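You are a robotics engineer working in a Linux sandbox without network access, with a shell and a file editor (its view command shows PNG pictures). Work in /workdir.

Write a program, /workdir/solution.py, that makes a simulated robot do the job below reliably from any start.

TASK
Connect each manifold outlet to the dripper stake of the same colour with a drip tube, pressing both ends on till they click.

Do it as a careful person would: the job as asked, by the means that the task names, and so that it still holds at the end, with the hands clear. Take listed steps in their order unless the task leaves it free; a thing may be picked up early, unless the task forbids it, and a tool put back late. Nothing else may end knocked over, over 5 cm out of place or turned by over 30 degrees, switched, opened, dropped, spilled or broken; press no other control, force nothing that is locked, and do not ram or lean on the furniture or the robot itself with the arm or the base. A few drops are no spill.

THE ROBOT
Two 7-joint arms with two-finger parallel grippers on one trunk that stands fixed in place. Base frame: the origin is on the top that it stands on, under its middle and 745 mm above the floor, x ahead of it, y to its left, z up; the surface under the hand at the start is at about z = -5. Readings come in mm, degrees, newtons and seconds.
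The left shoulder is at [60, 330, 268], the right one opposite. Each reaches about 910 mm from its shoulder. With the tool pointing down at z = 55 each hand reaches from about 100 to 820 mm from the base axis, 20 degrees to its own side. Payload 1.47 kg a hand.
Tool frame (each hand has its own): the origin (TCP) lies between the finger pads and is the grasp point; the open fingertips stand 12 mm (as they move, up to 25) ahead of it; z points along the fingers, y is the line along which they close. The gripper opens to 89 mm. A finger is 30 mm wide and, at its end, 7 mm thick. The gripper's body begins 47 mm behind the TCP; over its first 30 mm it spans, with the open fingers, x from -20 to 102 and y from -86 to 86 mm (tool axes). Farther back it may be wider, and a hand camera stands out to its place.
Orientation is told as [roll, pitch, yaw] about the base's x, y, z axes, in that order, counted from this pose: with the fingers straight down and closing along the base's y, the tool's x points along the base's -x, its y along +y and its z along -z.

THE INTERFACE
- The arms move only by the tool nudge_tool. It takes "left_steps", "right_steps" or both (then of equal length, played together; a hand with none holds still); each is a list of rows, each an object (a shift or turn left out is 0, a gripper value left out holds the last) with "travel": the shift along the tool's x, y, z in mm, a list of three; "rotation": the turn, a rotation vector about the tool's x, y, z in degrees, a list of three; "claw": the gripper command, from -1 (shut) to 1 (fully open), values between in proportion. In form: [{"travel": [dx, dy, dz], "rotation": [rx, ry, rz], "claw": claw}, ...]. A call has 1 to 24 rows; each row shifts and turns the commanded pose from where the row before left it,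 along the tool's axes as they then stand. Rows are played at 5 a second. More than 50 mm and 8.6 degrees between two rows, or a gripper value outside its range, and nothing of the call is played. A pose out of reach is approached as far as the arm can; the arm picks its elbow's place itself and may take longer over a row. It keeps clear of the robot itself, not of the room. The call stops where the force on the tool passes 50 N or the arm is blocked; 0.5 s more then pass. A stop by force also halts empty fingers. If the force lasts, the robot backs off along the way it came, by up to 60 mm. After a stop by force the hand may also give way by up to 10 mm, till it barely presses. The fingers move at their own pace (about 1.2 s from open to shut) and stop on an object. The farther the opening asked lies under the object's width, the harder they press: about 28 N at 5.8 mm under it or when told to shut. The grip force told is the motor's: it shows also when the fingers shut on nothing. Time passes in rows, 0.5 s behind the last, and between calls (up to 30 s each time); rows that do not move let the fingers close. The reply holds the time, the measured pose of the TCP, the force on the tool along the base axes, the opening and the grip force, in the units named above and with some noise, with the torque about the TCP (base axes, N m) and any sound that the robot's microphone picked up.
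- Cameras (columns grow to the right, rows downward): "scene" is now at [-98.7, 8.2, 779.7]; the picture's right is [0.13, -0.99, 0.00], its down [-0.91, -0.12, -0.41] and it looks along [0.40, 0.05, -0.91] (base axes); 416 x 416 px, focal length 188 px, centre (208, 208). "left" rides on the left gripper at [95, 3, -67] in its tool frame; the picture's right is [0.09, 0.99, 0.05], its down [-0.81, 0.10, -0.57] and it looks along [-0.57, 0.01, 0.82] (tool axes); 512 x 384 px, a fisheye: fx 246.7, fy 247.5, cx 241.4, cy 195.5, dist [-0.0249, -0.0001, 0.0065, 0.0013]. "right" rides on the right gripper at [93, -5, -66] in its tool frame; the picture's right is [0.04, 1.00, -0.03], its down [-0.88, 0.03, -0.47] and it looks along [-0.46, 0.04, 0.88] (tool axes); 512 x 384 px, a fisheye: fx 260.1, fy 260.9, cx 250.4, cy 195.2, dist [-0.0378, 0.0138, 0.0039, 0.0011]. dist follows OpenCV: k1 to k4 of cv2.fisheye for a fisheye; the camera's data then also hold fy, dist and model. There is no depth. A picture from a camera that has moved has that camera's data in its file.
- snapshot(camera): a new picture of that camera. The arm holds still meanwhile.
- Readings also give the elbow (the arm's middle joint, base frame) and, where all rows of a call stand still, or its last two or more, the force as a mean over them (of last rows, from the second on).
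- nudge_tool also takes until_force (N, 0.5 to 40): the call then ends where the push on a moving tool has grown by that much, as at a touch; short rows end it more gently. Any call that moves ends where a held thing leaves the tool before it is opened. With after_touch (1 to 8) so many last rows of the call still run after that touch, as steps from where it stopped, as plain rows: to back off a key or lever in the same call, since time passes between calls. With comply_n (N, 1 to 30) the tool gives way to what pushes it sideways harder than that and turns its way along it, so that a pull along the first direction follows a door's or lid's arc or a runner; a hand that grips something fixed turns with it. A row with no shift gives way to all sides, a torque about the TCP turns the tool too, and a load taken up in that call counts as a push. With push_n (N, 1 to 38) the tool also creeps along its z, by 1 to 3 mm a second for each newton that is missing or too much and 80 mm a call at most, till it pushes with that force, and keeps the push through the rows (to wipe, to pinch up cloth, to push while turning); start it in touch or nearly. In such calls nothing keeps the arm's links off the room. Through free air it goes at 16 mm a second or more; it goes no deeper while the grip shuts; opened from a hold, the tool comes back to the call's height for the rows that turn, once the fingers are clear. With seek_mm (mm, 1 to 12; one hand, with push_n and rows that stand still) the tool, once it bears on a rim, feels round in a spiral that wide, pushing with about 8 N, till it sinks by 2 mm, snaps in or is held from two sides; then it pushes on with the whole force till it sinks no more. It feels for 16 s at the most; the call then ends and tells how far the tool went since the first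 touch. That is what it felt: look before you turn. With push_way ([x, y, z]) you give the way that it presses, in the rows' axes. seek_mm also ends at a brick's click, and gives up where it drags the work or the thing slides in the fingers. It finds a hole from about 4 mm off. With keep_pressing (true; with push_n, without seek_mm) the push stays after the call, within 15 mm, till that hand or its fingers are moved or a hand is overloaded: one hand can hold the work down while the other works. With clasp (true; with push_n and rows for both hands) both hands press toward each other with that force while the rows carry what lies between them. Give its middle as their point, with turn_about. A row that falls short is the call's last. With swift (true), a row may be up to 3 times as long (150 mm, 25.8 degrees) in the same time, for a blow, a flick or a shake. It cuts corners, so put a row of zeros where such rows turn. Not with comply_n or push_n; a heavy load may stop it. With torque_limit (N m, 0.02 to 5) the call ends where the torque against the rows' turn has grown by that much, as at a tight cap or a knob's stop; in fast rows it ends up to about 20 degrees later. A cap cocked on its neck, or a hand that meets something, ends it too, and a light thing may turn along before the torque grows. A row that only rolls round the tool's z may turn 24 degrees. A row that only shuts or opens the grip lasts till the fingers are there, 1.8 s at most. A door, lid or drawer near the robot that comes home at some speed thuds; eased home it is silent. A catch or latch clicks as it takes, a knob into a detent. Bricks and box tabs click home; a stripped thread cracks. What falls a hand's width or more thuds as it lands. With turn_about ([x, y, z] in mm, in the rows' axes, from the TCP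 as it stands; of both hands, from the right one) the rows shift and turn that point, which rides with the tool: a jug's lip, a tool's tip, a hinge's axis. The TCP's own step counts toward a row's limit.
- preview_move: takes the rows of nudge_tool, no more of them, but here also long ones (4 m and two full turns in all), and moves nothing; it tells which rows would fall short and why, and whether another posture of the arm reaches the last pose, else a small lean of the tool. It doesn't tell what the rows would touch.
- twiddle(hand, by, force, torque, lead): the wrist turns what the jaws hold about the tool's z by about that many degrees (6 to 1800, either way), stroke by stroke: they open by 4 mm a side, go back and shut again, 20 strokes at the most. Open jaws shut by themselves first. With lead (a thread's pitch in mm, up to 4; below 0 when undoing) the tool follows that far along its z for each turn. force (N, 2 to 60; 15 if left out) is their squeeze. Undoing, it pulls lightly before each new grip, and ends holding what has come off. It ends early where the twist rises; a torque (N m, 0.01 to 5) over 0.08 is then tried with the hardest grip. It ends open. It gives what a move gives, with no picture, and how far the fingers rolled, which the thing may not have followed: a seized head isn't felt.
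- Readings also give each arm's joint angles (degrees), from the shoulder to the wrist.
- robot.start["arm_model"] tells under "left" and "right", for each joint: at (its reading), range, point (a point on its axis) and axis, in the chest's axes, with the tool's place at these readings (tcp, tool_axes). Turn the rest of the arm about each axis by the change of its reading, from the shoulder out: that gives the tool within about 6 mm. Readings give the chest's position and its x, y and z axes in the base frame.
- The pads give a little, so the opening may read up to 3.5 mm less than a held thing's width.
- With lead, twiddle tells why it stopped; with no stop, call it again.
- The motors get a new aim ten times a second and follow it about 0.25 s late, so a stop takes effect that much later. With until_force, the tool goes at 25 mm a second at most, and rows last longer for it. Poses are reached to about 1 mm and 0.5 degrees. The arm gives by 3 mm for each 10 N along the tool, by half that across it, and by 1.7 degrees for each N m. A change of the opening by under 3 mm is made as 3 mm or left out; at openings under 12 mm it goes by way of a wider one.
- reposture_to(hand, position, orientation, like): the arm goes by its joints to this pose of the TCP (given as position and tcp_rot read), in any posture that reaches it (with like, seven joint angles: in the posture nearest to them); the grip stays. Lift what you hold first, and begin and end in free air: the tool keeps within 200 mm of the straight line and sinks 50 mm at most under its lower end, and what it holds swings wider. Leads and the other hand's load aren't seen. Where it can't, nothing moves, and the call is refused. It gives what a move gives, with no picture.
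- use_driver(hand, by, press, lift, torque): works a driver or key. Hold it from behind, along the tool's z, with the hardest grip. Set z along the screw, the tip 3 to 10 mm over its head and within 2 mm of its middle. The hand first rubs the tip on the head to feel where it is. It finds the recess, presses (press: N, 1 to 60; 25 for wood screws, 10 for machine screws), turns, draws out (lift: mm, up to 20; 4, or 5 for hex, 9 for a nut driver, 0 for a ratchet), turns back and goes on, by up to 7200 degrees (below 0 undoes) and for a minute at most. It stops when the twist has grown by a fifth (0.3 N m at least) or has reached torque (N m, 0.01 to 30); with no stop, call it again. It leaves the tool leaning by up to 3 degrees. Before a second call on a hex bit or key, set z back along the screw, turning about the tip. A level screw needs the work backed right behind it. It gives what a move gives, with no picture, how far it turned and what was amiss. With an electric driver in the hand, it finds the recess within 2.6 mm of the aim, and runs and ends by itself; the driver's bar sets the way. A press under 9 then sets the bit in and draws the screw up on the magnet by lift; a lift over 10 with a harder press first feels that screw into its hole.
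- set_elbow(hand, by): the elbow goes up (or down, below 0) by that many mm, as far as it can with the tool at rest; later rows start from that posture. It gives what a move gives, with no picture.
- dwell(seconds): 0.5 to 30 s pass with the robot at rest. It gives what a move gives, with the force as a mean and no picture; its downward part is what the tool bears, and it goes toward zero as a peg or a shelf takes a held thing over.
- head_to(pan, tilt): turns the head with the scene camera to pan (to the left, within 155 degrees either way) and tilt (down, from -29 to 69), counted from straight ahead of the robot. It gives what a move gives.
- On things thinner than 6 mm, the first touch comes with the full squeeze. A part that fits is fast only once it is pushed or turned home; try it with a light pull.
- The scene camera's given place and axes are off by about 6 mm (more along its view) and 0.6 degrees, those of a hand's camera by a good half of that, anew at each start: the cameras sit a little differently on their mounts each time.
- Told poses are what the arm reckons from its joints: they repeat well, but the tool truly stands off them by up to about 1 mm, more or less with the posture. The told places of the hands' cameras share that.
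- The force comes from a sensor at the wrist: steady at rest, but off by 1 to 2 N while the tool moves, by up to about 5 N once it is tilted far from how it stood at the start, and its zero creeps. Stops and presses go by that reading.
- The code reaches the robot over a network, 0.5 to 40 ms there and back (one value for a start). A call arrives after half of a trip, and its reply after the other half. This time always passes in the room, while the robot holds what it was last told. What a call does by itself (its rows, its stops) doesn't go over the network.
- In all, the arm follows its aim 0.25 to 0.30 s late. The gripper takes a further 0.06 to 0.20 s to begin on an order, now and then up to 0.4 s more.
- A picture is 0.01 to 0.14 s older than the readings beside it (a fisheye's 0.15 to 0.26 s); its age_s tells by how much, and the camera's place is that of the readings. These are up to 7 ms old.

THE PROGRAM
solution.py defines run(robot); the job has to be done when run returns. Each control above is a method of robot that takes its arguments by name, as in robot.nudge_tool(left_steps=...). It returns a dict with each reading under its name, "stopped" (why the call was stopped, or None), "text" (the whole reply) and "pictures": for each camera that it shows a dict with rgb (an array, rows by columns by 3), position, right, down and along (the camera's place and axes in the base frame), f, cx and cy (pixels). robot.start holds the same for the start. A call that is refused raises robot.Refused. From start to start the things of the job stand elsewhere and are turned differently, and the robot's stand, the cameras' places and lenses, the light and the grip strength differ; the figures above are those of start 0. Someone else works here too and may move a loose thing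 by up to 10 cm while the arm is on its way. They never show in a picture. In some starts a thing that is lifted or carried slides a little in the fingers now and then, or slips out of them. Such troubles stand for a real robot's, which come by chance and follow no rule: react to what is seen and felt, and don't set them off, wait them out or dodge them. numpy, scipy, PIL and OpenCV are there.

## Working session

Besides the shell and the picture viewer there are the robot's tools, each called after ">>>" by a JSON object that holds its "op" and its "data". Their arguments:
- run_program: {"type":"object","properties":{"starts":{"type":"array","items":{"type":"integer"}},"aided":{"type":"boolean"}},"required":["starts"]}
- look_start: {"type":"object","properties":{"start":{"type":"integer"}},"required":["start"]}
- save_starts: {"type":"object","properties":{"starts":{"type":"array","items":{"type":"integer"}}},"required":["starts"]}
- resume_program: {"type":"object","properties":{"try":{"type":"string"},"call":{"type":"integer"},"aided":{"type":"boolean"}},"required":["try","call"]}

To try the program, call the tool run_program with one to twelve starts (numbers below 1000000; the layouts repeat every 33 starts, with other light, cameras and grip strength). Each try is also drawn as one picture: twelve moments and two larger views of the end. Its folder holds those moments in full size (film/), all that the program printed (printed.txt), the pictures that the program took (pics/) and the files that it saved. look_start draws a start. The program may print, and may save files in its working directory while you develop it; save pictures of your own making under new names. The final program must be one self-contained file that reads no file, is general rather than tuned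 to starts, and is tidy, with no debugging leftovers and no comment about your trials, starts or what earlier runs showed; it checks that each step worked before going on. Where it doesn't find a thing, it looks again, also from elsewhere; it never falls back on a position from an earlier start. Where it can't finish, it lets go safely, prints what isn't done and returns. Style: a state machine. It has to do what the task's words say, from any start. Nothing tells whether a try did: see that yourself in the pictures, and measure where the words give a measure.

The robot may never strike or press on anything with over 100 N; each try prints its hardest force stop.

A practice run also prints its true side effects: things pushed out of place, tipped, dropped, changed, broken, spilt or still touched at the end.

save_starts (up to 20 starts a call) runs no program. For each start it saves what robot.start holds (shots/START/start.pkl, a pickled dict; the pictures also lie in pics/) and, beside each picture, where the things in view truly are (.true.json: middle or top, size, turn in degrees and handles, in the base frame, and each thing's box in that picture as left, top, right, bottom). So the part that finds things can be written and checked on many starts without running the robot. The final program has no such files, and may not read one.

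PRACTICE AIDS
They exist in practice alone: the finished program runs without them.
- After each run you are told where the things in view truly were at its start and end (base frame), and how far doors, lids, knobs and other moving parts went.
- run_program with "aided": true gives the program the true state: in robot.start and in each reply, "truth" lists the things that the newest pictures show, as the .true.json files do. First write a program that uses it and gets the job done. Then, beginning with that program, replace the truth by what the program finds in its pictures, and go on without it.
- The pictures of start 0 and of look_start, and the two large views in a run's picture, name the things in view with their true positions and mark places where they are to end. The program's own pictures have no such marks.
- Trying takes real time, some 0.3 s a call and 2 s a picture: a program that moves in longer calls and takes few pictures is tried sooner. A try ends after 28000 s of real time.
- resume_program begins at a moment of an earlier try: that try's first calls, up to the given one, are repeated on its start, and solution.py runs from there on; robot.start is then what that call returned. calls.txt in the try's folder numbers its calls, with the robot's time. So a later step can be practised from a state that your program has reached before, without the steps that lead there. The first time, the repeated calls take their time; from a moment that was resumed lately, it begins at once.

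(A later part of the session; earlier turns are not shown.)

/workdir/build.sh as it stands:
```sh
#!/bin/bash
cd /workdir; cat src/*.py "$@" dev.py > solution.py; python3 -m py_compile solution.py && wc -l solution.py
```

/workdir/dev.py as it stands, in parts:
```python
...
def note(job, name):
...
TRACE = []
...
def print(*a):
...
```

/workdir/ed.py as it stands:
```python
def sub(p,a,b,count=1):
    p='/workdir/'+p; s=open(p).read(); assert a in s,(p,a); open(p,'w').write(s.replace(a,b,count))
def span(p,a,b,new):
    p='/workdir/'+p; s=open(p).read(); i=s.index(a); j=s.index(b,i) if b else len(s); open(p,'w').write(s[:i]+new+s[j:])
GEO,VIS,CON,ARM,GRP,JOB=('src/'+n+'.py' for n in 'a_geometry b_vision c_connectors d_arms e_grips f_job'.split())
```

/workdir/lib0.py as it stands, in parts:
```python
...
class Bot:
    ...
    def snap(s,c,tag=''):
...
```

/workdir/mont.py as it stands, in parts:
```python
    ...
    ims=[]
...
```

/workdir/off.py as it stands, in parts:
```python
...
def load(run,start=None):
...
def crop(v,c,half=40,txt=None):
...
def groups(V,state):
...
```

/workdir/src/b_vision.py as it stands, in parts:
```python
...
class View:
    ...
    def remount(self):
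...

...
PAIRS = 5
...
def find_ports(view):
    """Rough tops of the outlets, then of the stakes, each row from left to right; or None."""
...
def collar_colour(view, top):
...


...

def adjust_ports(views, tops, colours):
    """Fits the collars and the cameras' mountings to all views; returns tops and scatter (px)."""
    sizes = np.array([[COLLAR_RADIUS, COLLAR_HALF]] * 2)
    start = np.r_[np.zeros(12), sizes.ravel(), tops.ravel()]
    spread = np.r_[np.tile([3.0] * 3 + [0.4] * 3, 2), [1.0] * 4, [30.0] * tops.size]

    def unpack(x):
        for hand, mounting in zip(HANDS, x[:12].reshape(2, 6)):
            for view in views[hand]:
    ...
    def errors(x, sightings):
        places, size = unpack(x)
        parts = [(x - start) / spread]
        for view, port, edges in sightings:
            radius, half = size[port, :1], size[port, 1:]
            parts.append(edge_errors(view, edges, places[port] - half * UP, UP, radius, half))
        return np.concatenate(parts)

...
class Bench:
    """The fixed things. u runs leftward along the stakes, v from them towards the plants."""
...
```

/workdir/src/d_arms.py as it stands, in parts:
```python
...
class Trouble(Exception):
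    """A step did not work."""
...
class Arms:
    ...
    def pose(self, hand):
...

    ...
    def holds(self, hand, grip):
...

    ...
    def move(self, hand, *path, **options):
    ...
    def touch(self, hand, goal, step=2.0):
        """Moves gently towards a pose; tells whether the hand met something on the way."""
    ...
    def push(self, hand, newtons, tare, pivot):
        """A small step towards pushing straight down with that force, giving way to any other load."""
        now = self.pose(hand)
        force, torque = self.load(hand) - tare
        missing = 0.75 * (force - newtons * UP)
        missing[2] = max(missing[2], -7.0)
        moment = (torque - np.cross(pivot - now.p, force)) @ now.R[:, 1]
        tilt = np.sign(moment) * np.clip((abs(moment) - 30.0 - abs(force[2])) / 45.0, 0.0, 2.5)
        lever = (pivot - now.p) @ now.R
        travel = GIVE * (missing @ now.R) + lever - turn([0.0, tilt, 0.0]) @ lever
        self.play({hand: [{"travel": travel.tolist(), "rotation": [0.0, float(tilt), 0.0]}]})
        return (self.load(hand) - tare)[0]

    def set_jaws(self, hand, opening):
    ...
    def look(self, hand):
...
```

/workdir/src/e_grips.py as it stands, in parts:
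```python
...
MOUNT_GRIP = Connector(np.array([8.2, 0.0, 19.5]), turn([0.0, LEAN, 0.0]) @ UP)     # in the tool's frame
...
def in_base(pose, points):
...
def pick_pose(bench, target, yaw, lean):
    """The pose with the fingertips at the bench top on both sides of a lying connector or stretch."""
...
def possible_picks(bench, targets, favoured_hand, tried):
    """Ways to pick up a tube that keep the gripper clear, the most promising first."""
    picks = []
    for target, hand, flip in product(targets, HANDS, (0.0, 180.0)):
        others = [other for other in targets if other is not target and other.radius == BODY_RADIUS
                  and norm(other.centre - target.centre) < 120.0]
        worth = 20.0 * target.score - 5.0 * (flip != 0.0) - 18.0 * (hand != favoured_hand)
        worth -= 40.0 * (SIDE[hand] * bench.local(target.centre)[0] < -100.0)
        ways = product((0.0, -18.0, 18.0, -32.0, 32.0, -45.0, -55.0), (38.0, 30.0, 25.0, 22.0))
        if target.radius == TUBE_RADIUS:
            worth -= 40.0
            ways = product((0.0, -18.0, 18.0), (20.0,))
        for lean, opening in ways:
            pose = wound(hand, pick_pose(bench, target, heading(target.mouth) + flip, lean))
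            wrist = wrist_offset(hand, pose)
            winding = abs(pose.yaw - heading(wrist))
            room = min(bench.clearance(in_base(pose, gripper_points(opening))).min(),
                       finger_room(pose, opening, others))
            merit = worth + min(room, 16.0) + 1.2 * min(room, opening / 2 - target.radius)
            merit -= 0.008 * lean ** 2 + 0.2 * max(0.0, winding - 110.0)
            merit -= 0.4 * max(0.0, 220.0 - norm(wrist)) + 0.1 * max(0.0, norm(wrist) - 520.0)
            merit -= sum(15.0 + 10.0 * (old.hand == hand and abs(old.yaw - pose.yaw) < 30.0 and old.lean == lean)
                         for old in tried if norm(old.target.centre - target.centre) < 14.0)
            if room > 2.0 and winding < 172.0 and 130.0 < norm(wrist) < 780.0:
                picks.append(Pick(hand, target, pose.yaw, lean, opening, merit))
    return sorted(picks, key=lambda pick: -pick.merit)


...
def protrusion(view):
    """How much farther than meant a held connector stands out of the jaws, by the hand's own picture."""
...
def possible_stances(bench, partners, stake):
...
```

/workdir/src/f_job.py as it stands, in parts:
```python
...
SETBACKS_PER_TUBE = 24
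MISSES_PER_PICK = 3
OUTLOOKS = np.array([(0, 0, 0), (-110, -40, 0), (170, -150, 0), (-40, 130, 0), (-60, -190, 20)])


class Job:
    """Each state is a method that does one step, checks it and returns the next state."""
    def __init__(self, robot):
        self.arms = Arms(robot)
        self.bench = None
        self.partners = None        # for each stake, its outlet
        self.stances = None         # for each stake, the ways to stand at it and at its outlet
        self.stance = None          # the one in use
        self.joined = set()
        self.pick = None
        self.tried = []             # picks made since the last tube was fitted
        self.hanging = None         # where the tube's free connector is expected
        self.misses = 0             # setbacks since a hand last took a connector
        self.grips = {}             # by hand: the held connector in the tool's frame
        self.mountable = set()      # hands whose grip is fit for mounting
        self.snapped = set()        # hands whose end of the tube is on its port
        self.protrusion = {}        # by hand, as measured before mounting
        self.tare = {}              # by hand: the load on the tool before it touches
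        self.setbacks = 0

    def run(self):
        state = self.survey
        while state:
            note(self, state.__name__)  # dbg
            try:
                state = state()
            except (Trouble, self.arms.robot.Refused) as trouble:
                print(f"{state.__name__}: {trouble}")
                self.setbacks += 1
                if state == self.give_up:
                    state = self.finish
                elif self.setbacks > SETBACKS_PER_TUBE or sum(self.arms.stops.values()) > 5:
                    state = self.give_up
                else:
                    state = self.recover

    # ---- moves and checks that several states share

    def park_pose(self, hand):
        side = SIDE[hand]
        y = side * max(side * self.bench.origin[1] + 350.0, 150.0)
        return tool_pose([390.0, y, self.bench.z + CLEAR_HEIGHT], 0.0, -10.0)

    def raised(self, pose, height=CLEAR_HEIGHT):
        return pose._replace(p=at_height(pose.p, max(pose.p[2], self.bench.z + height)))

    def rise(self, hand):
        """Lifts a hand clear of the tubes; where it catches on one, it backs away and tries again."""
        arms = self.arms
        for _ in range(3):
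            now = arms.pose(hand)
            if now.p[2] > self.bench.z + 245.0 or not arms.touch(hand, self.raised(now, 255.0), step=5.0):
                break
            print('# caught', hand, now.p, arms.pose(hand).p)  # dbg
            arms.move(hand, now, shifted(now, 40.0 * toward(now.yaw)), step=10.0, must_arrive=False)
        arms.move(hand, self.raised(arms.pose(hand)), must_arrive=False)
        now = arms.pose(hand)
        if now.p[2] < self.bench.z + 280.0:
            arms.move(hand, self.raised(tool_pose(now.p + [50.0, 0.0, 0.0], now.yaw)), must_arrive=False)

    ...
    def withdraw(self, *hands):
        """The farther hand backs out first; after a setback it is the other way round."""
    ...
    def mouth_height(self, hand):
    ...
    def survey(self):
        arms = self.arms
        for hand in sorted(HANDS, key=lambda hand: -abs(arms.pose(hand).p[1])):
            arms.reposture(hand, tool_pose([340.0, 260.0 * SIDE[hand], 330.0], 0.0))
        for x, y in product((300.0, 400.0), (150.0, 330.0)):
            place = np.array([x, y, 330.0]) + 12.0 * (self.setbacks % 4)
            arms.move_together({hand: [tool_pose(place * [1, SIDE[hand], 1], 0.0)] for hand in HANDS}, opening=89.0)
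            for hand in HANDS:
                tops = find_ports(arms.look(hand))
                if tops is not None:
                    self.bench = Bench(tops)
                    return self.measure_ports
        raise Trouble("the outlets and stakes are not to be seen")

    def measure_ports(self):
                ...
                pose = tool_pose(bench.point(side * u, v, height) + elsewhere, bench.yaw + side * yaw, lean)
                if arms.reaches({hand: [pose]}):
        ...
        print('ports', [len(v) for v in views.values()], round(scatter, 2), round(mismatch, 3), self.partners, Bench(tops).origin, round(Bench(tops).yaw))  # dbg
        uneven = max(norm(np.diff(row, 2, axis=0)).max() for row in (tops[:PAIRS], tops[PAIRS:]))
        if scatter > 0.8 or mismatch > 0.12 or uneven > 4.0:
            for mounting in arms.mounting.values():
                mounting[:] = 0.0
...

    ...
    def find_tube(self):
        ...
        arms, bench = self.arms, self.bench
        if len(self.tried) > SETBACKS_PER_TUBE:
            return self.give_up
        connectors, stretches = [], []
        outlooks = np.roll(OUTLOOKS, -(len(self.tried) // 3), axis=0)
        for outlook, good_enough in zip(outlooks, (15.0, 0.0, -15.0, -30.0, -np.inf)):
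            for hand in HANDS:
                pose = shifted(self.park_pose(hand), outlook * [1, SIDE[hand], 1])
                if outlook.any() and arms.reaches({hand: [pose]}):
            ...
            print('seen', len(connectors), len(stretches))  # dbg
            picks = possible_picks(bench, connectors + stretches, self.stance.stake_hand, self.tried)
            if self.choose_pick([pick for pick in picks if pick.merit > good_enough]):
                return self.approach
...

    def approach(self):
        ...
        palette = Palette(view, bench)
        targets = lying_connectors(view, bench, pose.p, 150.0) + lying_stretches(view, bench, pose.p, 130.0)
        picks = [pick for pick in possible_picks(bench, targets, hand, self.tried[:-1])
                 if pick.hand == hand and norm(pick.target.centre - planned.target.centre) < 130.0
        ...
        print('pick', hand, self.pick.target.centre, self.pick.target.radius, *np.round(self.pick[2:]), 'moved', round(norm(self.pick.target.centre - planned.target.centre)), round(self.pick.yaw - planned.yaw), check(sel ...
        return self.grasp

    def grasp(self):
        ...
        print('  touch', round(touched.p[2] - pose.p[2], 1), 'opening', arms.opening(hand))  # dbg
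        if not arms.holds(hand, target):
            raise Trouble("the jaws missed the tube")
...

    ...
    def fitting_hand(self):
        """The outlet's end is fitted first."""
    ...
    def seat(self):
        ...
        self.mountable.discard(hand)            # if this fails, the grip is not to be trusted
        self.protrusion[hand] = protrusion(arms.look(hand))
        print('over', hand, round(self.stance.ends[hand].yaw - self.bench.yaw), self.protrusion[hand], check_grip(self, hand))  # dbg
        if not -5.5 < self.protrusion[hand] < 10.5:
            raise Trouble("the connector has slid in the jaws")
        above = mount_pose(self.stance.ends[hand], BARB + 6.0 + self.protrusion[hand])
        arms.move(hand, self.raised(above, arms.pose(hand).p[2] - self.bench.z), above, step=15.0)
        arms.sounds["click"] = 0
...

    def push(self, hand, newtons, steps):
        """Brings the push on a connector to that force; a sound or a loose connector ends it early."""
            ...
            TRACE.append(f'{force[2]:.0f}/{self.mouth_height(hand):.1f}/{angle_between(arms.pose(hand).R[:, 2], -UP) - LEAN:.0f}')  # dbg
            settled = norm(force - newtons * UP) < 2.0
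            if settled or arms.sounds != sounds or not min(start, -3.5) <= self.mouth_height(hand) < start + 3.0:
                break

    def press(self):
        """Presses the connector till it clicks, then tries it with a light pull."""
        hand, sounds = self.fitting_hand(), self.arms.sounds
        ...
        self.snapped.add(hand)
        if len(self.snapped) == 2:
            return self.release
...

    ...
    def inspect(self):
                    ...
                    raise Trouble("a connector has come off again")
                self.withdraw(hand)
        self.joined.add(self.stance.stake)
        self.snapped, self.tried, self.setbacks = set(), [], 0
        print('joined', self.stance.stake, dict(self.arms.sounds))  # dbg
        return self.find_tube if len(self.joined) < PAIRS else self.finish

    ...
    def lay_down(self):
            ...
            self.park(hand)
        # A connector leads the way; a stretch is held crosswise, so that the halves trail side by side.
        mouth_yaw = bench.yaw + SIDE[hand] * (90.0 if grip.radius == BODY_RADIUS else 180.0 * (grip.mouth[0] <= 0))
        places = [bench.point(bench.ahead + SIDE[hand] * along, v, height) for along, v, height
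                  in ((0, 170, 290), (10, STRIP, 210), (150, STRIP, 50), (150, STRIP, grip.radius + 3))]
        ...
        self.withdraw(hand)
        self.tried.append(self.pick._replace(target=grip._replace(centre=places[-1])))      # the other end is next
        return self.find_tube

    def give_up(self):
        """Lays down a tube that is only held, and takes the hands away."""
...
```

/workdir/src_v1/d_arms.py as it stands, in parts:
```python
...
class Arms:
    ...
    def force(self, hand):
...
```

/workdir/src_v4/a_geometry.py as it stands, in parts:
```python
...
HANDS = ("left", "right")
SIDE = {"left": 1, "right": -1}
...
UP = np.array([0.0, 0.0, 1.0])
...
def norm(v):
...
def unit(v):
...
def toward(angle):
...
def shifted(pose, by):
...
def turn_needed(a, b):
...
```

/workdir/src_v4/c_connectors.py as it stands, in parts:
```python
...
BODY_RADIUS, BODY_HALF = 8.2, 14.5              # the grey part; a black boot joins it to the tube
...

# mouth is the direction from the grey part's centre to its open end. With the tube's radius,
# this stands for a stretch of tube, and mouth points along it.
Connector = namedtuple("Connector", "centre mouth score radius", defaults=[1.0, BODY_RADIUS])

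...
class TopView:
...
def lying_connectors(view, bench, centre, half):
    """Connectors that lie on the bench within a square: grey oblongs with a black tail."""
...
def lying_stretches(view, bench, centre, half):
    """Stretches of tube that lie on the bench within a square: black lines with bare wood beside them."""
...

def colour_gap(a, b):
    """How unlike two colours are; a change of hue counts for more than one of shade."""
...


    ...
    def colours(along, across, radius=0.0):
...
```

View /workdir/v/b.png

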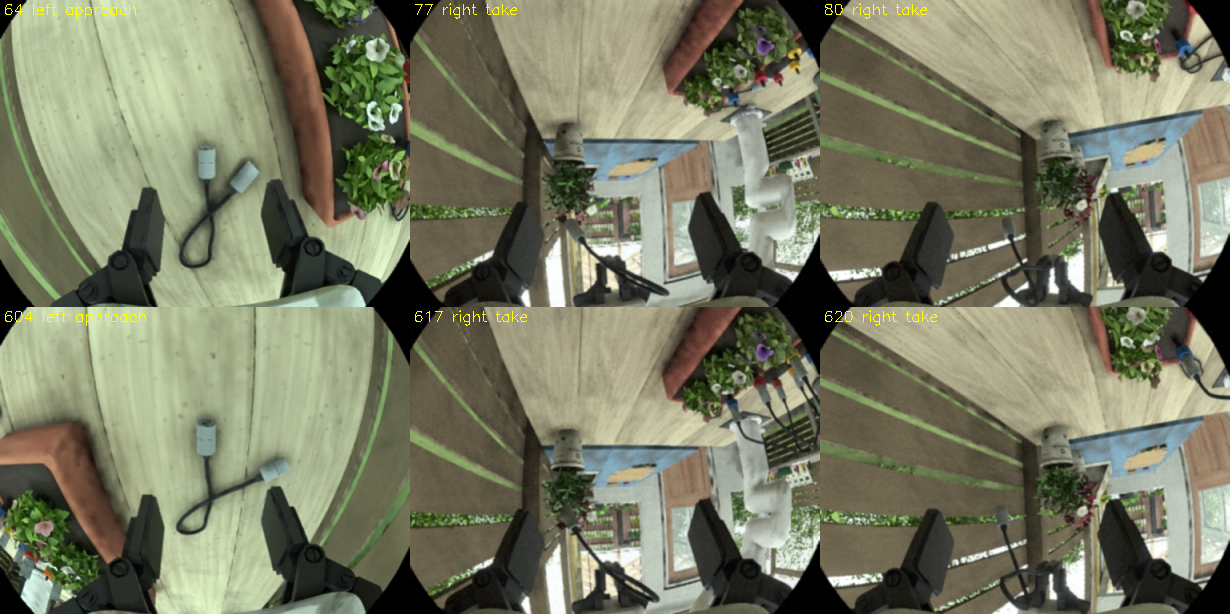

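View /workdir/v/a.png

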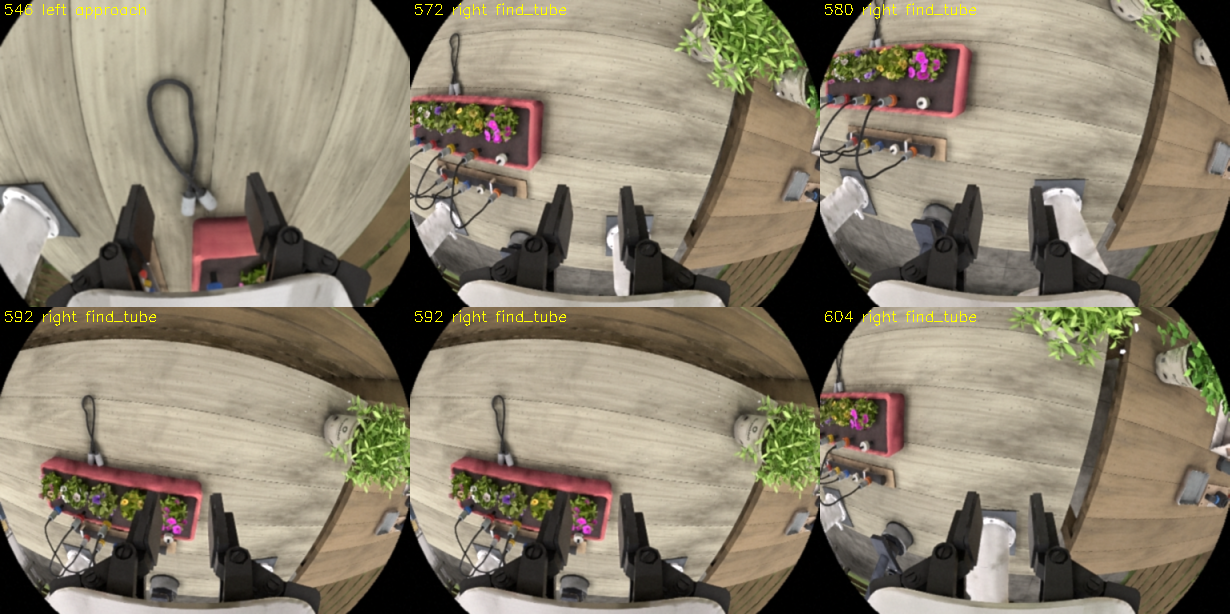

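```bash
cd /workdir && cat > t32.py <<'E'
# final seating depth of every connector against the pull that it got
exec(open('/workdir/off.py').read())
import re,os
R=[]
for d in sorted(sum((glob.glob(f'runs/{int(r):03d}_*') for r in sys.argv[1:]),[])):
    if not os.path.exists(d+'/log.pkl'): continue
    L=open(d+'/trace.txt').read().split('\n')
    if not any('Each outlet' in l for l in L): continue
    s,log=pickle.load(open(d+'/log.pkl','rb')); tops=log[-1][3]['tops']
    T=np.array([t['centre'] for n,k,r,_ in [l for l in log if l[0]=='snapshot'][-2:] for t in r.get('truth',[]) if t['name']=='tube connector'])
    E=np.array([T[np.argmin(norm(T-t-20*UP))] for t in tops]); ok=norm((E-tops)[:,:2])<6
    dz=E[:,2]-np.r_[[0]*5,[41.5]*5]; dz-=np.median(dz[ok])
    for l in L:
        m=re.match(r'(\d+) press (left|right)(.*)snap(.*)',l)
        if not m: continue
        top=log[int(m[1])-1][3]['ends'][m[2]][0]; j=np.argmin(norm(tops-top))
        a=np.array([[float(x) for x in w.split('/')] for w in m[4].split()])
        if ok[j]: R.append((dz[j],a[:,0].min(),a[-1,1]-a[0,1],len(a)))
        if ok[j] and (dz[j]>1.2 or a[:,0].min()<-9): print(d[5:],j,dz[j],l[:200])
R=np.array(R); print(len(R),Counter(R[:,0].round(1).tolist())); print(np.percentile(R,[0,5,50,95,100],axis=0))
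E
python3 t32.py 26 27 29 30
```

```text
026_start10 3 0.25 179 press right 12/6.9/2 20/5.8/2 16/2.6/2 snap -13/2.2/1 6/2.2/2 -7/2.4/1 0/2.4/1 -4/2.4/1
026_start10 4 0.25 337 press right 11/6.0/1 18/4.9/1 26/4.4/1 20/0.0/1 snap -13/0.1/-1 4/0.1/0 -4/0.1/-0 -5/0.1/-0 -0/0.1/0 -5/0.1/0 0/0.1/0
026_start10 1 0.25 469 press right 12/3.6/1 19/2.8/1 16/-0.9/1 snap -12/-1.0/-1 4/-0.9/-0 -4/-0.9/-1 -4/-0.9/-1
026_start10 2 1.25 771 press right 10/5.5/2 17/4.7/3 16/1.7/3 snap -11/2.1/2 7/1.9/5 -10/2.0/5 4/2.1/7 -10/2.0/6 5/2.1/8 -10/2.2/7
026_start11 0 1.25 128 press left 12/6.3/1 17/5.5/0 15/1.8/0 snap -8/2.0/-1 -4/2.0/-1 1/2.0/-2 -8/2.1/-3 1/2.1/-3 -4/2.0/-4 -4/2.1/-4
026_start11 1 0.25 267 press left 11/6.0/1 18/4.9/1 23/4.1/1 18/0.2/1 snap -10/0.4/0 4/0.4/1 -4/0.4/-1 -4/0.5/-0 1/0.5/-0 -4/0.4/-1
026_start11 3 1.25 693 press left 11/5.4/2 18/4.1/2 14/1.3/2 snap -7/1.3/1 0/1.4/1 0/1.4/1 -5/1.4/1 -3/1.4/1 -1/1.4/1 -5/1.4/1
026_start13 1 0.5 243 press left 11/5.2/2 21/4.8/2 25/4.3/3 22/0.8/2 snap -11/0.8/2 7/0.9/2 -4/0.9/2 -4/0.9/2 -3/0.9/2
026_start16 4 -0.25 145 press right 12/6.2/1 20/5.6/2 27/4.8/2 19/0.7/2 snap -10/0.7/1 4/0.7/2 -4/0.7/1 -3/0.7/2 -0/0.8/2 -9/0.8/2 5/1.2/4
026_start16 1 -0.25 260 press right 11/5.7/2 19/5.0/2 25/4.0/2 24/0.1/2 snap -11/0.2/2 -0/0.1/2 0/0.1/2 -4/0.2/2 -4/0.2/3 -4/0.2/3 0/0.2/2
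026_start16 6 1.25 390 press left 6/6.9/2 10/6.9/2 16/6.7/1 18/6.5/-0 22/5.7/-0 21/1.9/-1 snap 8/1.8/-2 4/1.8/-1 1/1.8/-2 -4/1.8/-2 -2/1.9/-1 -4/1.9/-1
026_start16 5 1.25 685 press left 6/4.3/3 12/4.2/4 12/2.7/4 snap 1/2.4/4 3/2.4/3 -1/2.4/3 -6/2.4/3 -4/2.4/3
026_start5 2 1.25 536 press right 10/5.3/0 16/4.7/1 14/1.1/1 snap -4/1.2/-0 -4/1.2/-0 0/1.2/0 -4/1.2/0
027_start18 4 0.25 149 press right 12/5.8/-1 18/5.8/-0 24/4.8/1 23/1.3/1 snap -14/1.3/2 8/1.5/3 -9/1.5/2 1/1.5/3 -4/1.5/3
027_start18 1 1.25 403 press right 10/6.5/1 17/6.1/1 23/5.4/1 19/2.1/1 snap -9/2.0/0 9/2.3/3 -8/2.3/3 1/2.3/3 -4/2.3/3
027_start18 2 0.25 694 press right 11/5.4/5 19/5.0/5 24/4.4/5 22/0.4/5 snap -11/0.6/3 4/0.6/4 -3/0.5/4 -3/0.4/5 1/0.4/6 -8/0.5/5 -0/0.5/6 -5/0.6/6
027_start5 1 1.25 282 press right 9/6.0/1 16/5.9/1 14/2.4/1 snap -4/2.2/1 -3/2.2/1 -0/2.2/1 -4/2.4/0 -4/2.4/0
027_start8 4 -0.25 140 press right 11/7.3/1 19/6.2/1 25/5.4/1 20/1.4/1 snap -10/1.6/0 1/1.7/0 -5/1.7/0 1/1.7/0 -5/1.6/0 1/1.7/0 -9/1.7/0 0/1.7/0 -5/1.7/0
027_start8 3 -0.25 685 press left 12/5.7/-0 23/5.3/0 23/5.0/0 21/0.9/0 snap -10/0.7/-1 5/0.8/-1 -6/0.7/-1 3/0.7/-1 -9/0.8/-0 1/0.8/-0 -5/0.8/-0 -6/0.8/-0 -1/1.0/0 0/1.0/0 -7/1.0/0 2/1.1/0
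029_start36 4 -0.25 130 press right 12/5.1/2 14/3.2/2 15/0.7/2 snap -10/0.8/1 4/0.8/2 -8/0.8/1 1/0.8/1 -4/0.8/1
029_start36 2 -0.25 609 press right 11/5.3/1 20/4.9/1 25/4.4/1 19/0.3/1 snap -12/-0.1/-1 7/-0.1/0 -4/-0.0/-0 -4/-0.0/-0
029_start50 4 0.25 154 press right 12/5.9/3 19/4.7/3 17/1.1/3 snap -12/1.1/1 5/1.1/2 -7/1.2/2 0/1.1/2 -7/1.2/2 -0/1.1/2 -4/1.1/2
029_start50 2 0.25 715 press right 12/5.2/2 20/4.8/3 26/4.2/3 21/0.2/3 snap -10/0.3/1 5/0.3/2 -4/0.3/1 -3/0.3/1 1/0.4/2 -8/0.3/1 -0/0.4/2 -5/0.4/2 -0/0.4/2 -4/0.4/2
030_start35 4 1.5 136 press right 10/6.5/1 17/5.1/1 14/2.5/1 snap -9/2.5/0 0/2.5/0 -1/2.5/0 -4/2.5/-0 -5/2.6/-0 0/2.5/0 -4/2.6/-0
030_start39 1 0.0 254 press left 11/5.1/-0 16/4.6/-0 22/3.6/-0 20/0.1/-0 snap -13/0.2/-2 13/0.3/-1 -13/0.6/-2 5/0.6/-1 -7/0.5/-2 -0/0.6/-1 -8/0.6/-2 0/0.6/-1 -4/0.7/-1
030_start40 2 1.0 810 press right 10/6.1/1 17/5.2/1 14/2.0/2 snap -9/2.0/1 7/2.0/1 -12/2.2/1 8/2.1/1 -10/2.2/2 1/2.1/2 -5/2.2/2 -6/2.2/3 -1/2.2/3 -0/2.2/3 -5/2.3/3 -5/2.3/3
030_start41 7 2.25 268 press left snap -8/-6.0/3 11/-6.1/3 -17/-4.6/3 11/-4.7/3 -16/-4.0/3 -0/-3.9/3 -2/-3.9/3 -10/-3.9/3 -2/-3.9/3
030_start43 4 0.0 166 press right 10/6.9/1 17/5.9/1 24/5.0/2 20/0.7/1 snap -13/0.8/-0 4/0.8/1 -8/0.9/-1 0/0.9/-0 -4/0.9/-0
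030_start43 1 1.0 294 press right 12/6.8/3 22/5.9/4 26/5.1/4 26/1.1/4 snap -18/1.5/2 4/2.2/3 -4/2.2/3 -4/2.2/4 0/2.0/5 -5/2.0/4
030_start43 0 0.0 758 press right 12/5.6/0 20/5.0/0 24/4.5/-0 18/0.3/-1 snap -12/0.1/-3 8/0.2/-2 -5/0.1/-3 -2/0.1/-3 -1/0.1/-3 -4/0.2/-3
030_start43 2 1.0 906 press right 14/5.1/1 22/4.1/4 31/3.4/5 24/0.4/4 snap -15/0.6/1 3/0.7/2 -2/0.7/2 -5/0.7/1 -1/0.7/2
030_start44 1 0.25 254 press left 11/5.1/1 18/3.8/2 16/1.3/3 21/0.2/3 snap -15/0.0/1 7/0.2/2 -9/0.2/1 4/0.2/2 -8/0.2/2 0/0.2/2 -6/0.3/1 -0/0.2/2 -4/0.2/2
030_start44 4 0.25 522 press left 11/5.3/0 19/4.8/1 25/3.9/1 22/-0.3/1 snap -12/-0.4/-1 4/-0.3/-0 -8/-0.3/-0 0/-0.3/0 -5/-0.4/0 -0/-0.2/1 -5/-0.2/1
030_start44 3 0.25 682 press left 11/4.8/-0 19/4.3/-0 25/3.4/-0 19/0.2/-0 snap -10/-0.6/-2 4/-0.6/-1 -4/-0.6/-1 -0/-0.6/-1 -4/-0.6/-1
314 Counter({0.0: 80, -0.2: 62, 0.2: 57, -0.5: 52, 0.5: 39, 1.2: 8, 1.0: 7, -1.0: 4, -1.2: 3, 1.5: 1, 2.2: 1})
[[ -1.2 -18.   -0.3   1. ]
 [ -0.5 -11.   -0.1   3. ]
 [  0.   -4.    0.    5. ]
 [  1.   -2.    0.3   9.3]
 [  2.2  -1.    2.1  12. ]]
```

```bash
cd /workdir && grep -hE " over " runs/030_start34/trace.txt | cut -c1-100; cat > t.py <<'E'
import glob,re,numpy as np
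R=[]
for f in glob.glob('runs/0[23][890]_*/trace.txt'):
    for l in open(f):
        m=re.match(r'\d+ over \w+ \S+ (\S+) n,y,m\[(.*)\]',l)
        if m: R.append((float(m[1])-float(m[2].split()[2]),f[5:16],l.split()[0]))
print(len(R),np.percentile([r[0] for r in R],[0,1,5,50,95,99,100]),[r for r in R if abs(r[0])>3.5])
E
python3 t.py; ls runs/030_start44/film | tail -4
```

```text
122 over right 170 -1.0 n,y,m[-2.1  0.5 -0.1] tilt 0/1
145 over left 108 -1.5 n,y,m[-0.7  0.8 -1.7] tilt 0/2
243 over right 190 0.0 n,y,m[-2.6  0.2  0.5] tilt 0/1
256 over left 108 0.0 n,y,m[ 0.3  0.2 -0.1] tilt 0/5
354 over left -230 0.0 n,y,m[ 0.3 -0.  -0.3] tilt 0/0
373 over right -108 -2.0 n,y,m[ 2.3 -1.8 -1.4] tilt 0/5
466 over left -210 0.5 n,y,m[0.4 0.9 0. ] tilt 0/1
484 over right -108 -1.5 n,y,m[ 0.6 -1.2 -1.2] tilt 0/1
582 over right 150 -1.0 n,y,m[-0.8  1.6 -0.6] tilt 0/2
597 over left 88 11.5 n,y,m[ 0.3 -0.1 -0.8] tilt 0/2
661 over right 170 0.0 n,y,m[ 1.1 -0.4  0.4] tilt 0/3
682 over left 88 10.5 n,y,m[ 2.9  0.4 -0.9] tilt 0/1
748 over right 150 -0.5 n,y,m[-2.  -0.4  1.4] tilt 0/4
764 over left 68 -1.0 n,y,m[ 0.  -0.4  0.1] tilt 0/3
187 [-2.8   -2.5   -1.77  -0.5    0.6    2.886 12.3  ] [(12.3, '030_start34', '597'), (11.4, '030_start34', '682')]
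08_523s.png
09_683s.png
10_757s.png
11_882s.png
```

View /workdir/runs/030_start44/film.png

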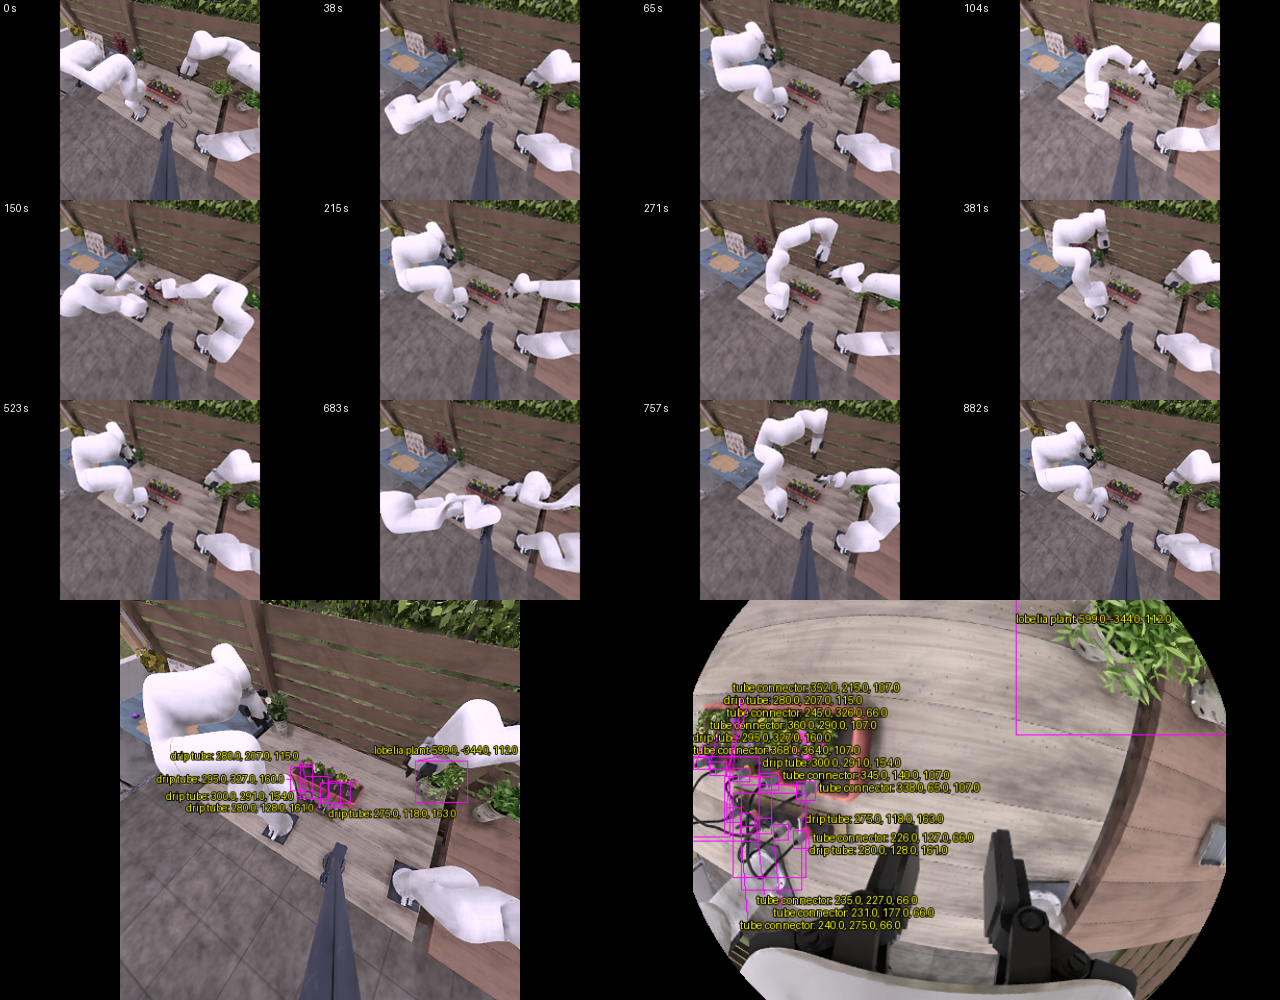

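```bash
cd /workdir && cat > t.py <<'E'
exec(open('/workdir/off.py').read())
A,V=load(30,34); ims=[]
for c in (597,682,764):
    v=[v for v in V if v.call<c][-1]
    ims.append(crop(v,Connector(in_base(v.tool,MOUNT_GRIP.centre),v.tool.R@MOUNT_GRIP.mouth),80,str(c)))
A,V=load(30,44); v=[v for v in V if v.hand=='left'][-1]
ims.append(crop(v,Connector(np.array([290.,230,110]),UP),80))
cv2.imwrite('v/a.png',cv2.resize(np.hstack(ims),None,fx=1.25,fy=1.25))
E
python3 t.py
```

```text
(no output)
```

View /workdir/v/a.png

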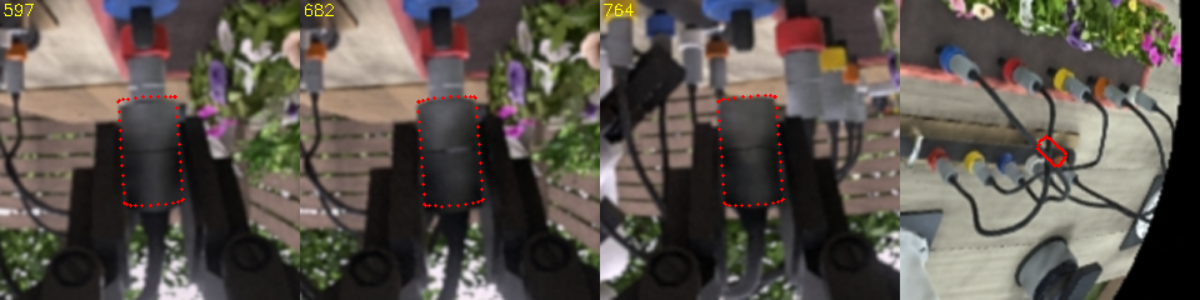

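```bash
cd /workdir && cat > e.py <<'E'
from ed import *
# second look at the held connector
sub(JOB,'''        self.protrusion[hand] = protrusion(arms.look(hand))
''','''        self.protrusion[hand] = protrusion(arms.look(hand))
        if abs(self.protrusion[hand]) > 3.0:    # a grey thing behind it may mislead: look against another background
            now = arms.pose(hand)
            arms.move(hand, shifted(now, 30.0 * UP), step=15.0, must_arrive=False)
            self.protrusion[hand] = min(self.protrusion[hand], protrusion(arms.look(hand)), key=abs)
''')
# gentle unloading, and a last press home
sub(ARM,'missing[2] = max(missing[2], -7.0)','missing[2] = np.clip(missing[2], -7.0, 4.0)')
sub(JOB,'''            settled = norm(force - newtons * UP) < 2.0
''','''            settled = norm(force - newtons * UP) < 2.0 if newtons > 10.0 else force[2] < newtons + 1.5
''')
span(JOB,'''        """Presses the connector till it clicks, then tries''','''        if len(self.snapped) == 2:''','''        """Presses the connector till it clicks, tries it with a light pull and presses it right home."""
        hand, sounds = self.fitting_hand(), self.arms.sounds
        for newtons, steps in ((37.0, 18), (5.0, 10), (39.0, 18), (5.0, 10), (43.0, 18)):
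            if not sounds["click"] and self.mouth_height(hand) > -3.5:
                self.push(hand, newtons, steps)
        home = self.mouth_height(hand)
        TRACE.append('snap' * sounds['click'])  # dbg
        self.push(hand, -3.0, 14)
        if not sounds["click"] or self.mouth_height(hand) > home + 2.5:
            print('press', hand, *TRACE); TRACE.clear()  # dbg
            raise Trouble("the connector did not click on")
        self.snapped.add(hand)
        self.push(hand, 28.0, 5)
        self.push(hand, 4.0, 10)
        print('press', hand, *TRACE); TRACE.clear()  # dbg
''')
# evenly spaced rows
sub(VIS,'''        parts = [(x - start) / spread]
''','''        parts = [(x - start) / spread, 3.0 * unevenness(places).ravel()]
''')
sub(VIS,'''def adjust_ports(''','''def unevenness(tops):
    return np.diff(tops.reshape(2, PAIRS, 3), 2, axis=1)


def adjust_ports(''')
sub(JOB,'''        uneven = max(norm(np.diff(row, 2, axis=0)).max() for row in (tops[:PAIRS], tops[PAIRS:]))
        if scatter > 0.8 or mismatch > 0.12 or uneven > 4.0:
''','''        if scatter > 0.8 or mismatch > 0.12 or norm(unevenness(tops)).max() > 3.0:
''')
E
python3 e.py
cat > t33.py <<'E'
exec(open('/workdir/off.py').read())
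import os
from multiprocessing import Pool
def one(d):
    A,V=load(d[5:8],d.split('start')[1]); final=V[-1].note['tops']
    G=groups(V,'measure_ports')[0]; views={h:[v for v in G if v.hand==h] for h in HANDS}; colours={}
    for h in HANDS:
        A.mounting[h][:]=0
        for v in views[h]: v.remount()
        tops=find_ports(views[h][0]); colours[h]=[collar_colour(views[h][0],t) for t in tops]
    t,sc=adjust_ports(views,tops,colours)
    T=np.array([t['centre'] for v in V[-2:] for t in v.truth if t['name']=='tube connector'])
    out=[]
    for q in (final,t):
        E=np.array([T[np.argmin(norm(T-p-19*UP))]-p-19*UP for p in q]); ok=norm(E[:,:2])<6; out+=[norm(E[ok,:2]).max(),abs(E[ok,2]).max()]
    return d[5:],norm(unevenness(t)).max(),sc,*out
D=[d for d in sorted(glob.glob('runs/030_*')+glob.glob('runs/026_*'))]
with Pool(2) as p:
    for r in p.map(one,D): print(r[0],np.round(r[1:],1))
E
time python3 t33.py
```

```text
026_start10 [0.2 0.3 1.7 1.  1.7 1. ]
026_start11 [0.2 0.3 1.4 0.9 1.3 0.9]
026_start13 [0.2 0.3 1.5 1.6 1.5 1.5]
026_start16 [0.2 0.2 1.1 1.4 1.1 1.4]
026_start19 [0.2 0.3 1.1 0.9 1.  0.9]
026_start4 [0.3 0.3 1.6 0.8 1.6 0.7]
026_start5 [0.2 0.2 1.4 1.9 1.4 1.8]
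026_start6 [0.3 0.3 1.9 0.9 1.9 0.9]
030_start33 [0.1 0.3 1.2 0.9 1.2 1. ]
030_start34 [0.5 0.4 2.8 2.8 2.8 2.8]
030_start35 [0.3 0.3 1.1 1.7 1.1 1.6]
030_start37 [0.5 0.4 2.8 1.5 2.8 1.5]
030_start38 [0.2 0.3 1.2 1.4 1.2 1.4]
030_start39 [0.2 0.3 2.1 1.1 2.1 1.1]
030_start40 [0.3 0.3 1.5 1.5 1.1 1.1]
030_start41 [0.5 0.3 1.7 2.  1.7 2. ]
030_start43 [0.2 0.3 1.5 1.2 1.4 1.2]
030_start44 [0.2 0.3 2.5 1.4 2.6 1.3]
030_start45 [0.5 0.3 1.6 1.2 1.6 1.2]
030_start46 [0.1 0.3 1.4 1.7 1.4 1.7]
real	1m41.930s
user	3m14.003s
sys	0m2.990s
```

```bash
cd /workdir && cat > e.py <<'E'
from ed import *
sub(CON,'''# mouth is the direction from the grey part's centre to its open end. With the tube's radius,
# this stands for a stretch of tube, and mouth points along it.
''','''# mouth is the direction from the grey part's centre to its open end. With the tube's radius this
# stands for a stretch of tube, with none for the gap between two connectors; mouth points along it.
''')
sub(CON,'''def colour_gap(a, b):''','''def narrow_gaps(connectors):
    """The gaps between connectors that lie too close together for a finger."""
    return [Connector((a.centre + b.centre) / 2, unit(a.mouth + np.sign(a.mouth @ b.mouth) * b.mouth), radius=0.0)
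            for a, b in combinations(connectors, 2) if norm(a.centre - b.centre) < 32.0]


def colour_gap(a, b):''')
sub(GRP,'''            ways = product((0.0, -18.0, 18.0), (20.0,))
''','''            ways = product((0.0, -18.0, 18.0), (20.0,))
        elif not target.radius:
            worth, others = worth - 55.0, []
            ways = product((0.0, -18.0, 18.0, -32.0, 32.0), (50.0,))
''')
span(JOB,'''                if state == self.give_up:''','''    # ---- moves and checks''','''                state = self.finish if state == self.give_up else self.recover

''')
sub(JOB,'''        arms = self.arms
        if self.stances is None:
''','''        arms = self.arms
        if self.setbacks > SETBACKS_PER_TUBE or sum(arms.stops.values()) > STOPS_IN_A_ROW:
            return self.give_up
        if self.stances is None:
''')
sub(JOB,'''MISSES_PER_PICK = 3
''','''MISSES_PER_PICK = 3
STOPS_IN_A_ROW = 5
''')
sub(JOB,'''        self.tried = []             # picks made since the last tube was fitted
''','''        self.tried = []             # earlier picks, which are not repeated while there are others
''')
sub(JOB,'''        self.snapped, self.tried, self.setbacks = set(), [], 0
''','''        self.snapped, self.setbacks = set(), 0
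''')
sub(JOB,'''    def raised(self, pose''','''    def elsewhere(self):
        """A shift that gives a new viewpoint after each setback."""
        return 25.0 * min(self.setbacks, 1) * toward(130.0 * self.setbacks)

    def raised(self, pose''')
sub(JOB,'''np.array([x, y, 330.0]) + 12.0 * (self.setbacks % 4)''','''np.array([x, y, 330.0]) + np.abs(self.elsewhere())''')
sub(JOB,'''            side = SIDE[hand]
            elsewhere = 25.0 * min(self.setbacks, 1) * toward(130.0 * self.setbacks)
''','''            side, elsewhere = SIDE[hand], self.elsewhere()
''')
sub(JOB,'''        if len(self.tried) > SETBACKS_PER_TUBE:
            return self.give_up
''','')
sub(JOB,'-(len(self.tried) // 3)','-(self.setbacks // 5)')
sub(JOB,'''outlook * [1, SIDE[hand], 1])''','''outlook * [1, SIDE[hand], 1] + self.elsewhere())''')
sub(JOB,'''            picks = possible_picks(bench, connectors + stretches, self.stance.stake_hand, self.tried)
''','''            targets = connectors + narrow_gaps(connectors) + stretches
            picks = possible_picks(bench, targets, self.stance.stake_hand, self.tried)
''')
sub(JOB,'''        targets = lying_connectors(view, bench, pose.p, 150.0) + lying_stretches(view, bench, pose.p, 130.0)
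''','''        connectors = lying_connectors(view, bench, pose.p, 150.0)
        targets = connectors + narrow_gaps(connectors) + lying_stretches(view, bench, pose.p, 130.0)
''')
span(JOB,'''        return self.grasp
''','''        if not arms.holds(hand, target):''','''        return self.grasp if self.pick.target.radius else self.part

    def descend(self, opening):
        """The picking hand feels its way down; returns the height at which it met something."""
        arms = self.arms
        hand, target, yaw, lean, *_ = self.pick
        now, pose = arms.pose(hand), pick_pose(self.bench, target, yaw, lean)
        if turn_needed(now, pose) > 30.0 or norm((now.p - pose.p)[:2]) > 30.0:
            arms.move(hand, self.raised(now, 200.0), self.raised(pose, 200.0))
        arms.move(hand, shifted(pose, 70.0 * UP), shifted(pose, 22.0 * UP), step=25.0, opening=opening)
        arms.touch(hand, shifted(pose, -6.0 * UP), step=1.5)
        return arms.pose(hand).p[2] - pose.p[2]

    def part(self):
        """The shut fingers come down between two connectors and open, which rolls these apart."""
        self.descend(0.0)
        self.arms.set_jaws(self.pick.hand, self.pick.opening)
        print('# parted', self.pick.hand, self.pick.target.centre, self.pick.lean)  # dbg
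        self.setbacks += 1
        return self.recover

    def grasp(self):
        arms = self.arms
        hand, target, *_ = self.pick
        if self.descend(self.pick.opening) > 8.0:
            raise Trouble("the fingers met something above the bench")
        arms.move(hand, shifted(arms.pose(hand), 0.3 * target.radius * UP))
        arms.set_jaws(hand, 0.0)
''')
sub(JOB,'''        self.withdraw(hand)
        self.tried.append(self.pick._replace(target=grip._replace(centre=places[-1])))      # the other end is next
        return self.find_tube
''','''        self.tried.append(self.pick._replace(target=grip._replace(centre=places[-1])))      # the other end is next
        self.setbacks += 1
        return self.recover
''')
sub(JOB,'''        # A connector leads the way; a stretch is held crosswise, so that the halves trail side by side.
        mouth_yaw = bench.yaw + SIDE[hand] * (90.0 if grip.radius == BODY_RADIUS else 180.0 * (grip.mouth[0] <= 0))
''','''        mouth_yaw = bench.yaw + SIDE[hand] * 90.0
''')
E
python3 e.py; ls e*.py; grep -l resume *.py; cat > mkres.py <<'E'
# mkres.py run start call state [joined...] -> eres.py that resumes the job there
import sys,pickle,glob,numpy as np
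run,st,call,state,*joined=sys.argv[1:]
s,log=pickle.load(open(f'runs/{int(run):03d}_start{st}/log.pkl','rb')); n=log[int(call)-1][3]
open('eres.py','w').write(f'''

def run(robot):
    job = Job(robot); job.bench = Bench(np.array({n['tops'].tolist()})); job.partners = np.array([2, 0, 1, 4, 3])
    for h, m in { {h:m.tolist() for h,m in n['mounting'].items()} }.items(): job.arms.mounting[h][:] = m
    job.stances = [possible_stances(job.bench, job.partners, stake) for stake in range(PAIRS)]
    job.joined = set({list(map(int,joined))}); job.survey = job.{state}
    job.run()
''')
E
python3 mkres.py 30 46 568 recover 0 1 2 3; ./build.sh eres.py; python3 tail.py 30 46 561:570 | cut -c1-140
```

```text
e.py
e1.py
e10.py
e11.py
e2.py
e3.py
e4.py
e5.py
e6.py
e7.py
e8.py
e9.py
ed.py
1638 solution.py
561 lay_down l2 |[627 114 48] y-8 J[-16 51 48 90 -42 58 37] o44 
562 lay_down l1 |[627 114 48] y-8 J[-16 51 48 91 -42 58 37] o44 
563 lay_down preview l2 every row is in reach
564 lay_down l9 |[627 114 208] y-8 J[-18 40 55 81 -32 76 32] o44 
565 lay_down l9 until_force=4.0 |[627 114 249] y-8 J[-16 38 55 76 -31 82 30] o44 
566 lay_down l2 |[628 114 314] y-8 J[-11 39 56 63 -31 93 28] o44 
567 lay_down l1 |[628 114 315] y-8 J[-11 39 56 63 -31 93 28] o44 
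568 lay_down repostu hand=left |[390 449 315] y0 J[-27 -33 4 135 7 69 -26] o44 
```

>>> {"op": "resume_program", "data": {"try": "030_start46", "call": 568, "aided": true}}

```text
start 46: the program ran to its end; ended at 2140 s after 1570 calls; force stops 0; side effects: none; picture: runs/031_start46/film.png
truly, at the start (base frame, mm): drip tube middle [208.0, 452.0, -2.0]; tube connector middle [148.0, 379.0, 2.0], turned -12.0 degrees; tube connector middle [235.0, 361.0, 2.0], turned 172.0 degrees; drip tube middle [354.0, 433.0, 2.0]; tube connector middle [352.0, 351.0, 3.0], turned -148.0 degrees; tube connector middle [372.0, 354.0, 2.0], turned -164.0 degrees; drip tube middle [434.0, 421.0, -2.0]; tube connector middle [459.0, 338.0, 2.0], turned 95.0 degrees; tube connector middle [496.0, 359.0, 2.0], turned -152.0 degrees; drip tube middle [202.0, -220.0, -2.0]; tube connector middle [207.0, -131.0, 2.0], turned 150.0 degrees; tube connector middle [256.0, -151.0, 2.0], turned 152.0 degrees; drip tube middle [354.0, -253.0, -2.0]; tube connector middle [326.0, -161.0, 2.0], turned 8.0 degrees; tube connector middle [418.0, -185.0, 2.0], turned -25.0 degrees; white daisy plant middle [719.0, 578.0, 153.0], turned -8.0 degrees
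truly, at the end (base frame, mm): drip tube middle [293.0, 206.0, 163.0]; tube connector middle [249.0, 212.0, 67.0], turned -28.0 degrees; tube connector middle [362.0, 173.0, 108.0], turned -61.0 degrees; drip tube middle [573.0, 143.0, 0.0]; tube connector middle [489.0, 129.0, 3.0], turned -92.0 degrees; tube connector middle [491.0, 151.0, 2.0], turned -100.0 degrees; drip tube middle [298.0, 177.0, 156.0]; tube connector middle [236.0, 113.0, 67.0], turned -91.0 degrees; tube connector middle [373.0, 246.0, 108.0], turned -74.0 degrees; drip tube middle [270.0, 13.0, 165.0]; tube connector middle [223.0, 15.0, 67.0], turned -111.0 degrees; tube connector middle [343.0, 24.0, 107.0], turned -125.0 degrees; drip tube middle [288.0, 123.0, 163.0]; tube connector middle [243.0, 163.0, 67.0], turned -59.0 degrees; tube connector middle [353.0, 98.0, 108.0], turned -124.0 degrees; lobelia plant middle [581.0, -469.0, 114.0], turned -8.0 degrees
62 find_tube: no loose tube is to be had
123 find_tube: no loose tube is to be had
184 find_tube: no loose tube is to be had
245 find_tube: no loose tube is to be had
306 find_tube: no loose tube is to be had
371 approach: the tube is not to be had where it was seen
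434 find_tube: no loose tube is to be had
499 approach: the tube is not to be had where it was seen
562 find_tube: no loose tube is to be had
627 approach: the tube is not to be had where it was seen
690 find_tube: no loose tube is to be had
755 approach: the tube is not to be had where it was seen
822 approach: the tube is not to be had where it was seen
885 find_tube: no loose tube is to be had
950 approach: the tube is not to be had where it was seen
1013 find_tube: no loose tube is to be had
1074 find_tube: no loose tube is to be had
1135 find_tube: no loose tube is to be had
1196 find_tube: no loose tube is to be had
1257 find_tube: no loose tube is to be had
1318 find_tube: no loose tube is to be had
1379 find_tube: no loose tube is to be had
1440 find_tube: no loose tube is to be had
1501 find_tube: no loose tube is to be had
1562 find_tube: no loose tube is to be had
1570 Not done: stake 5 from the left is not connected to its outlet.
calls 1570 real 1032 cpu 45
```

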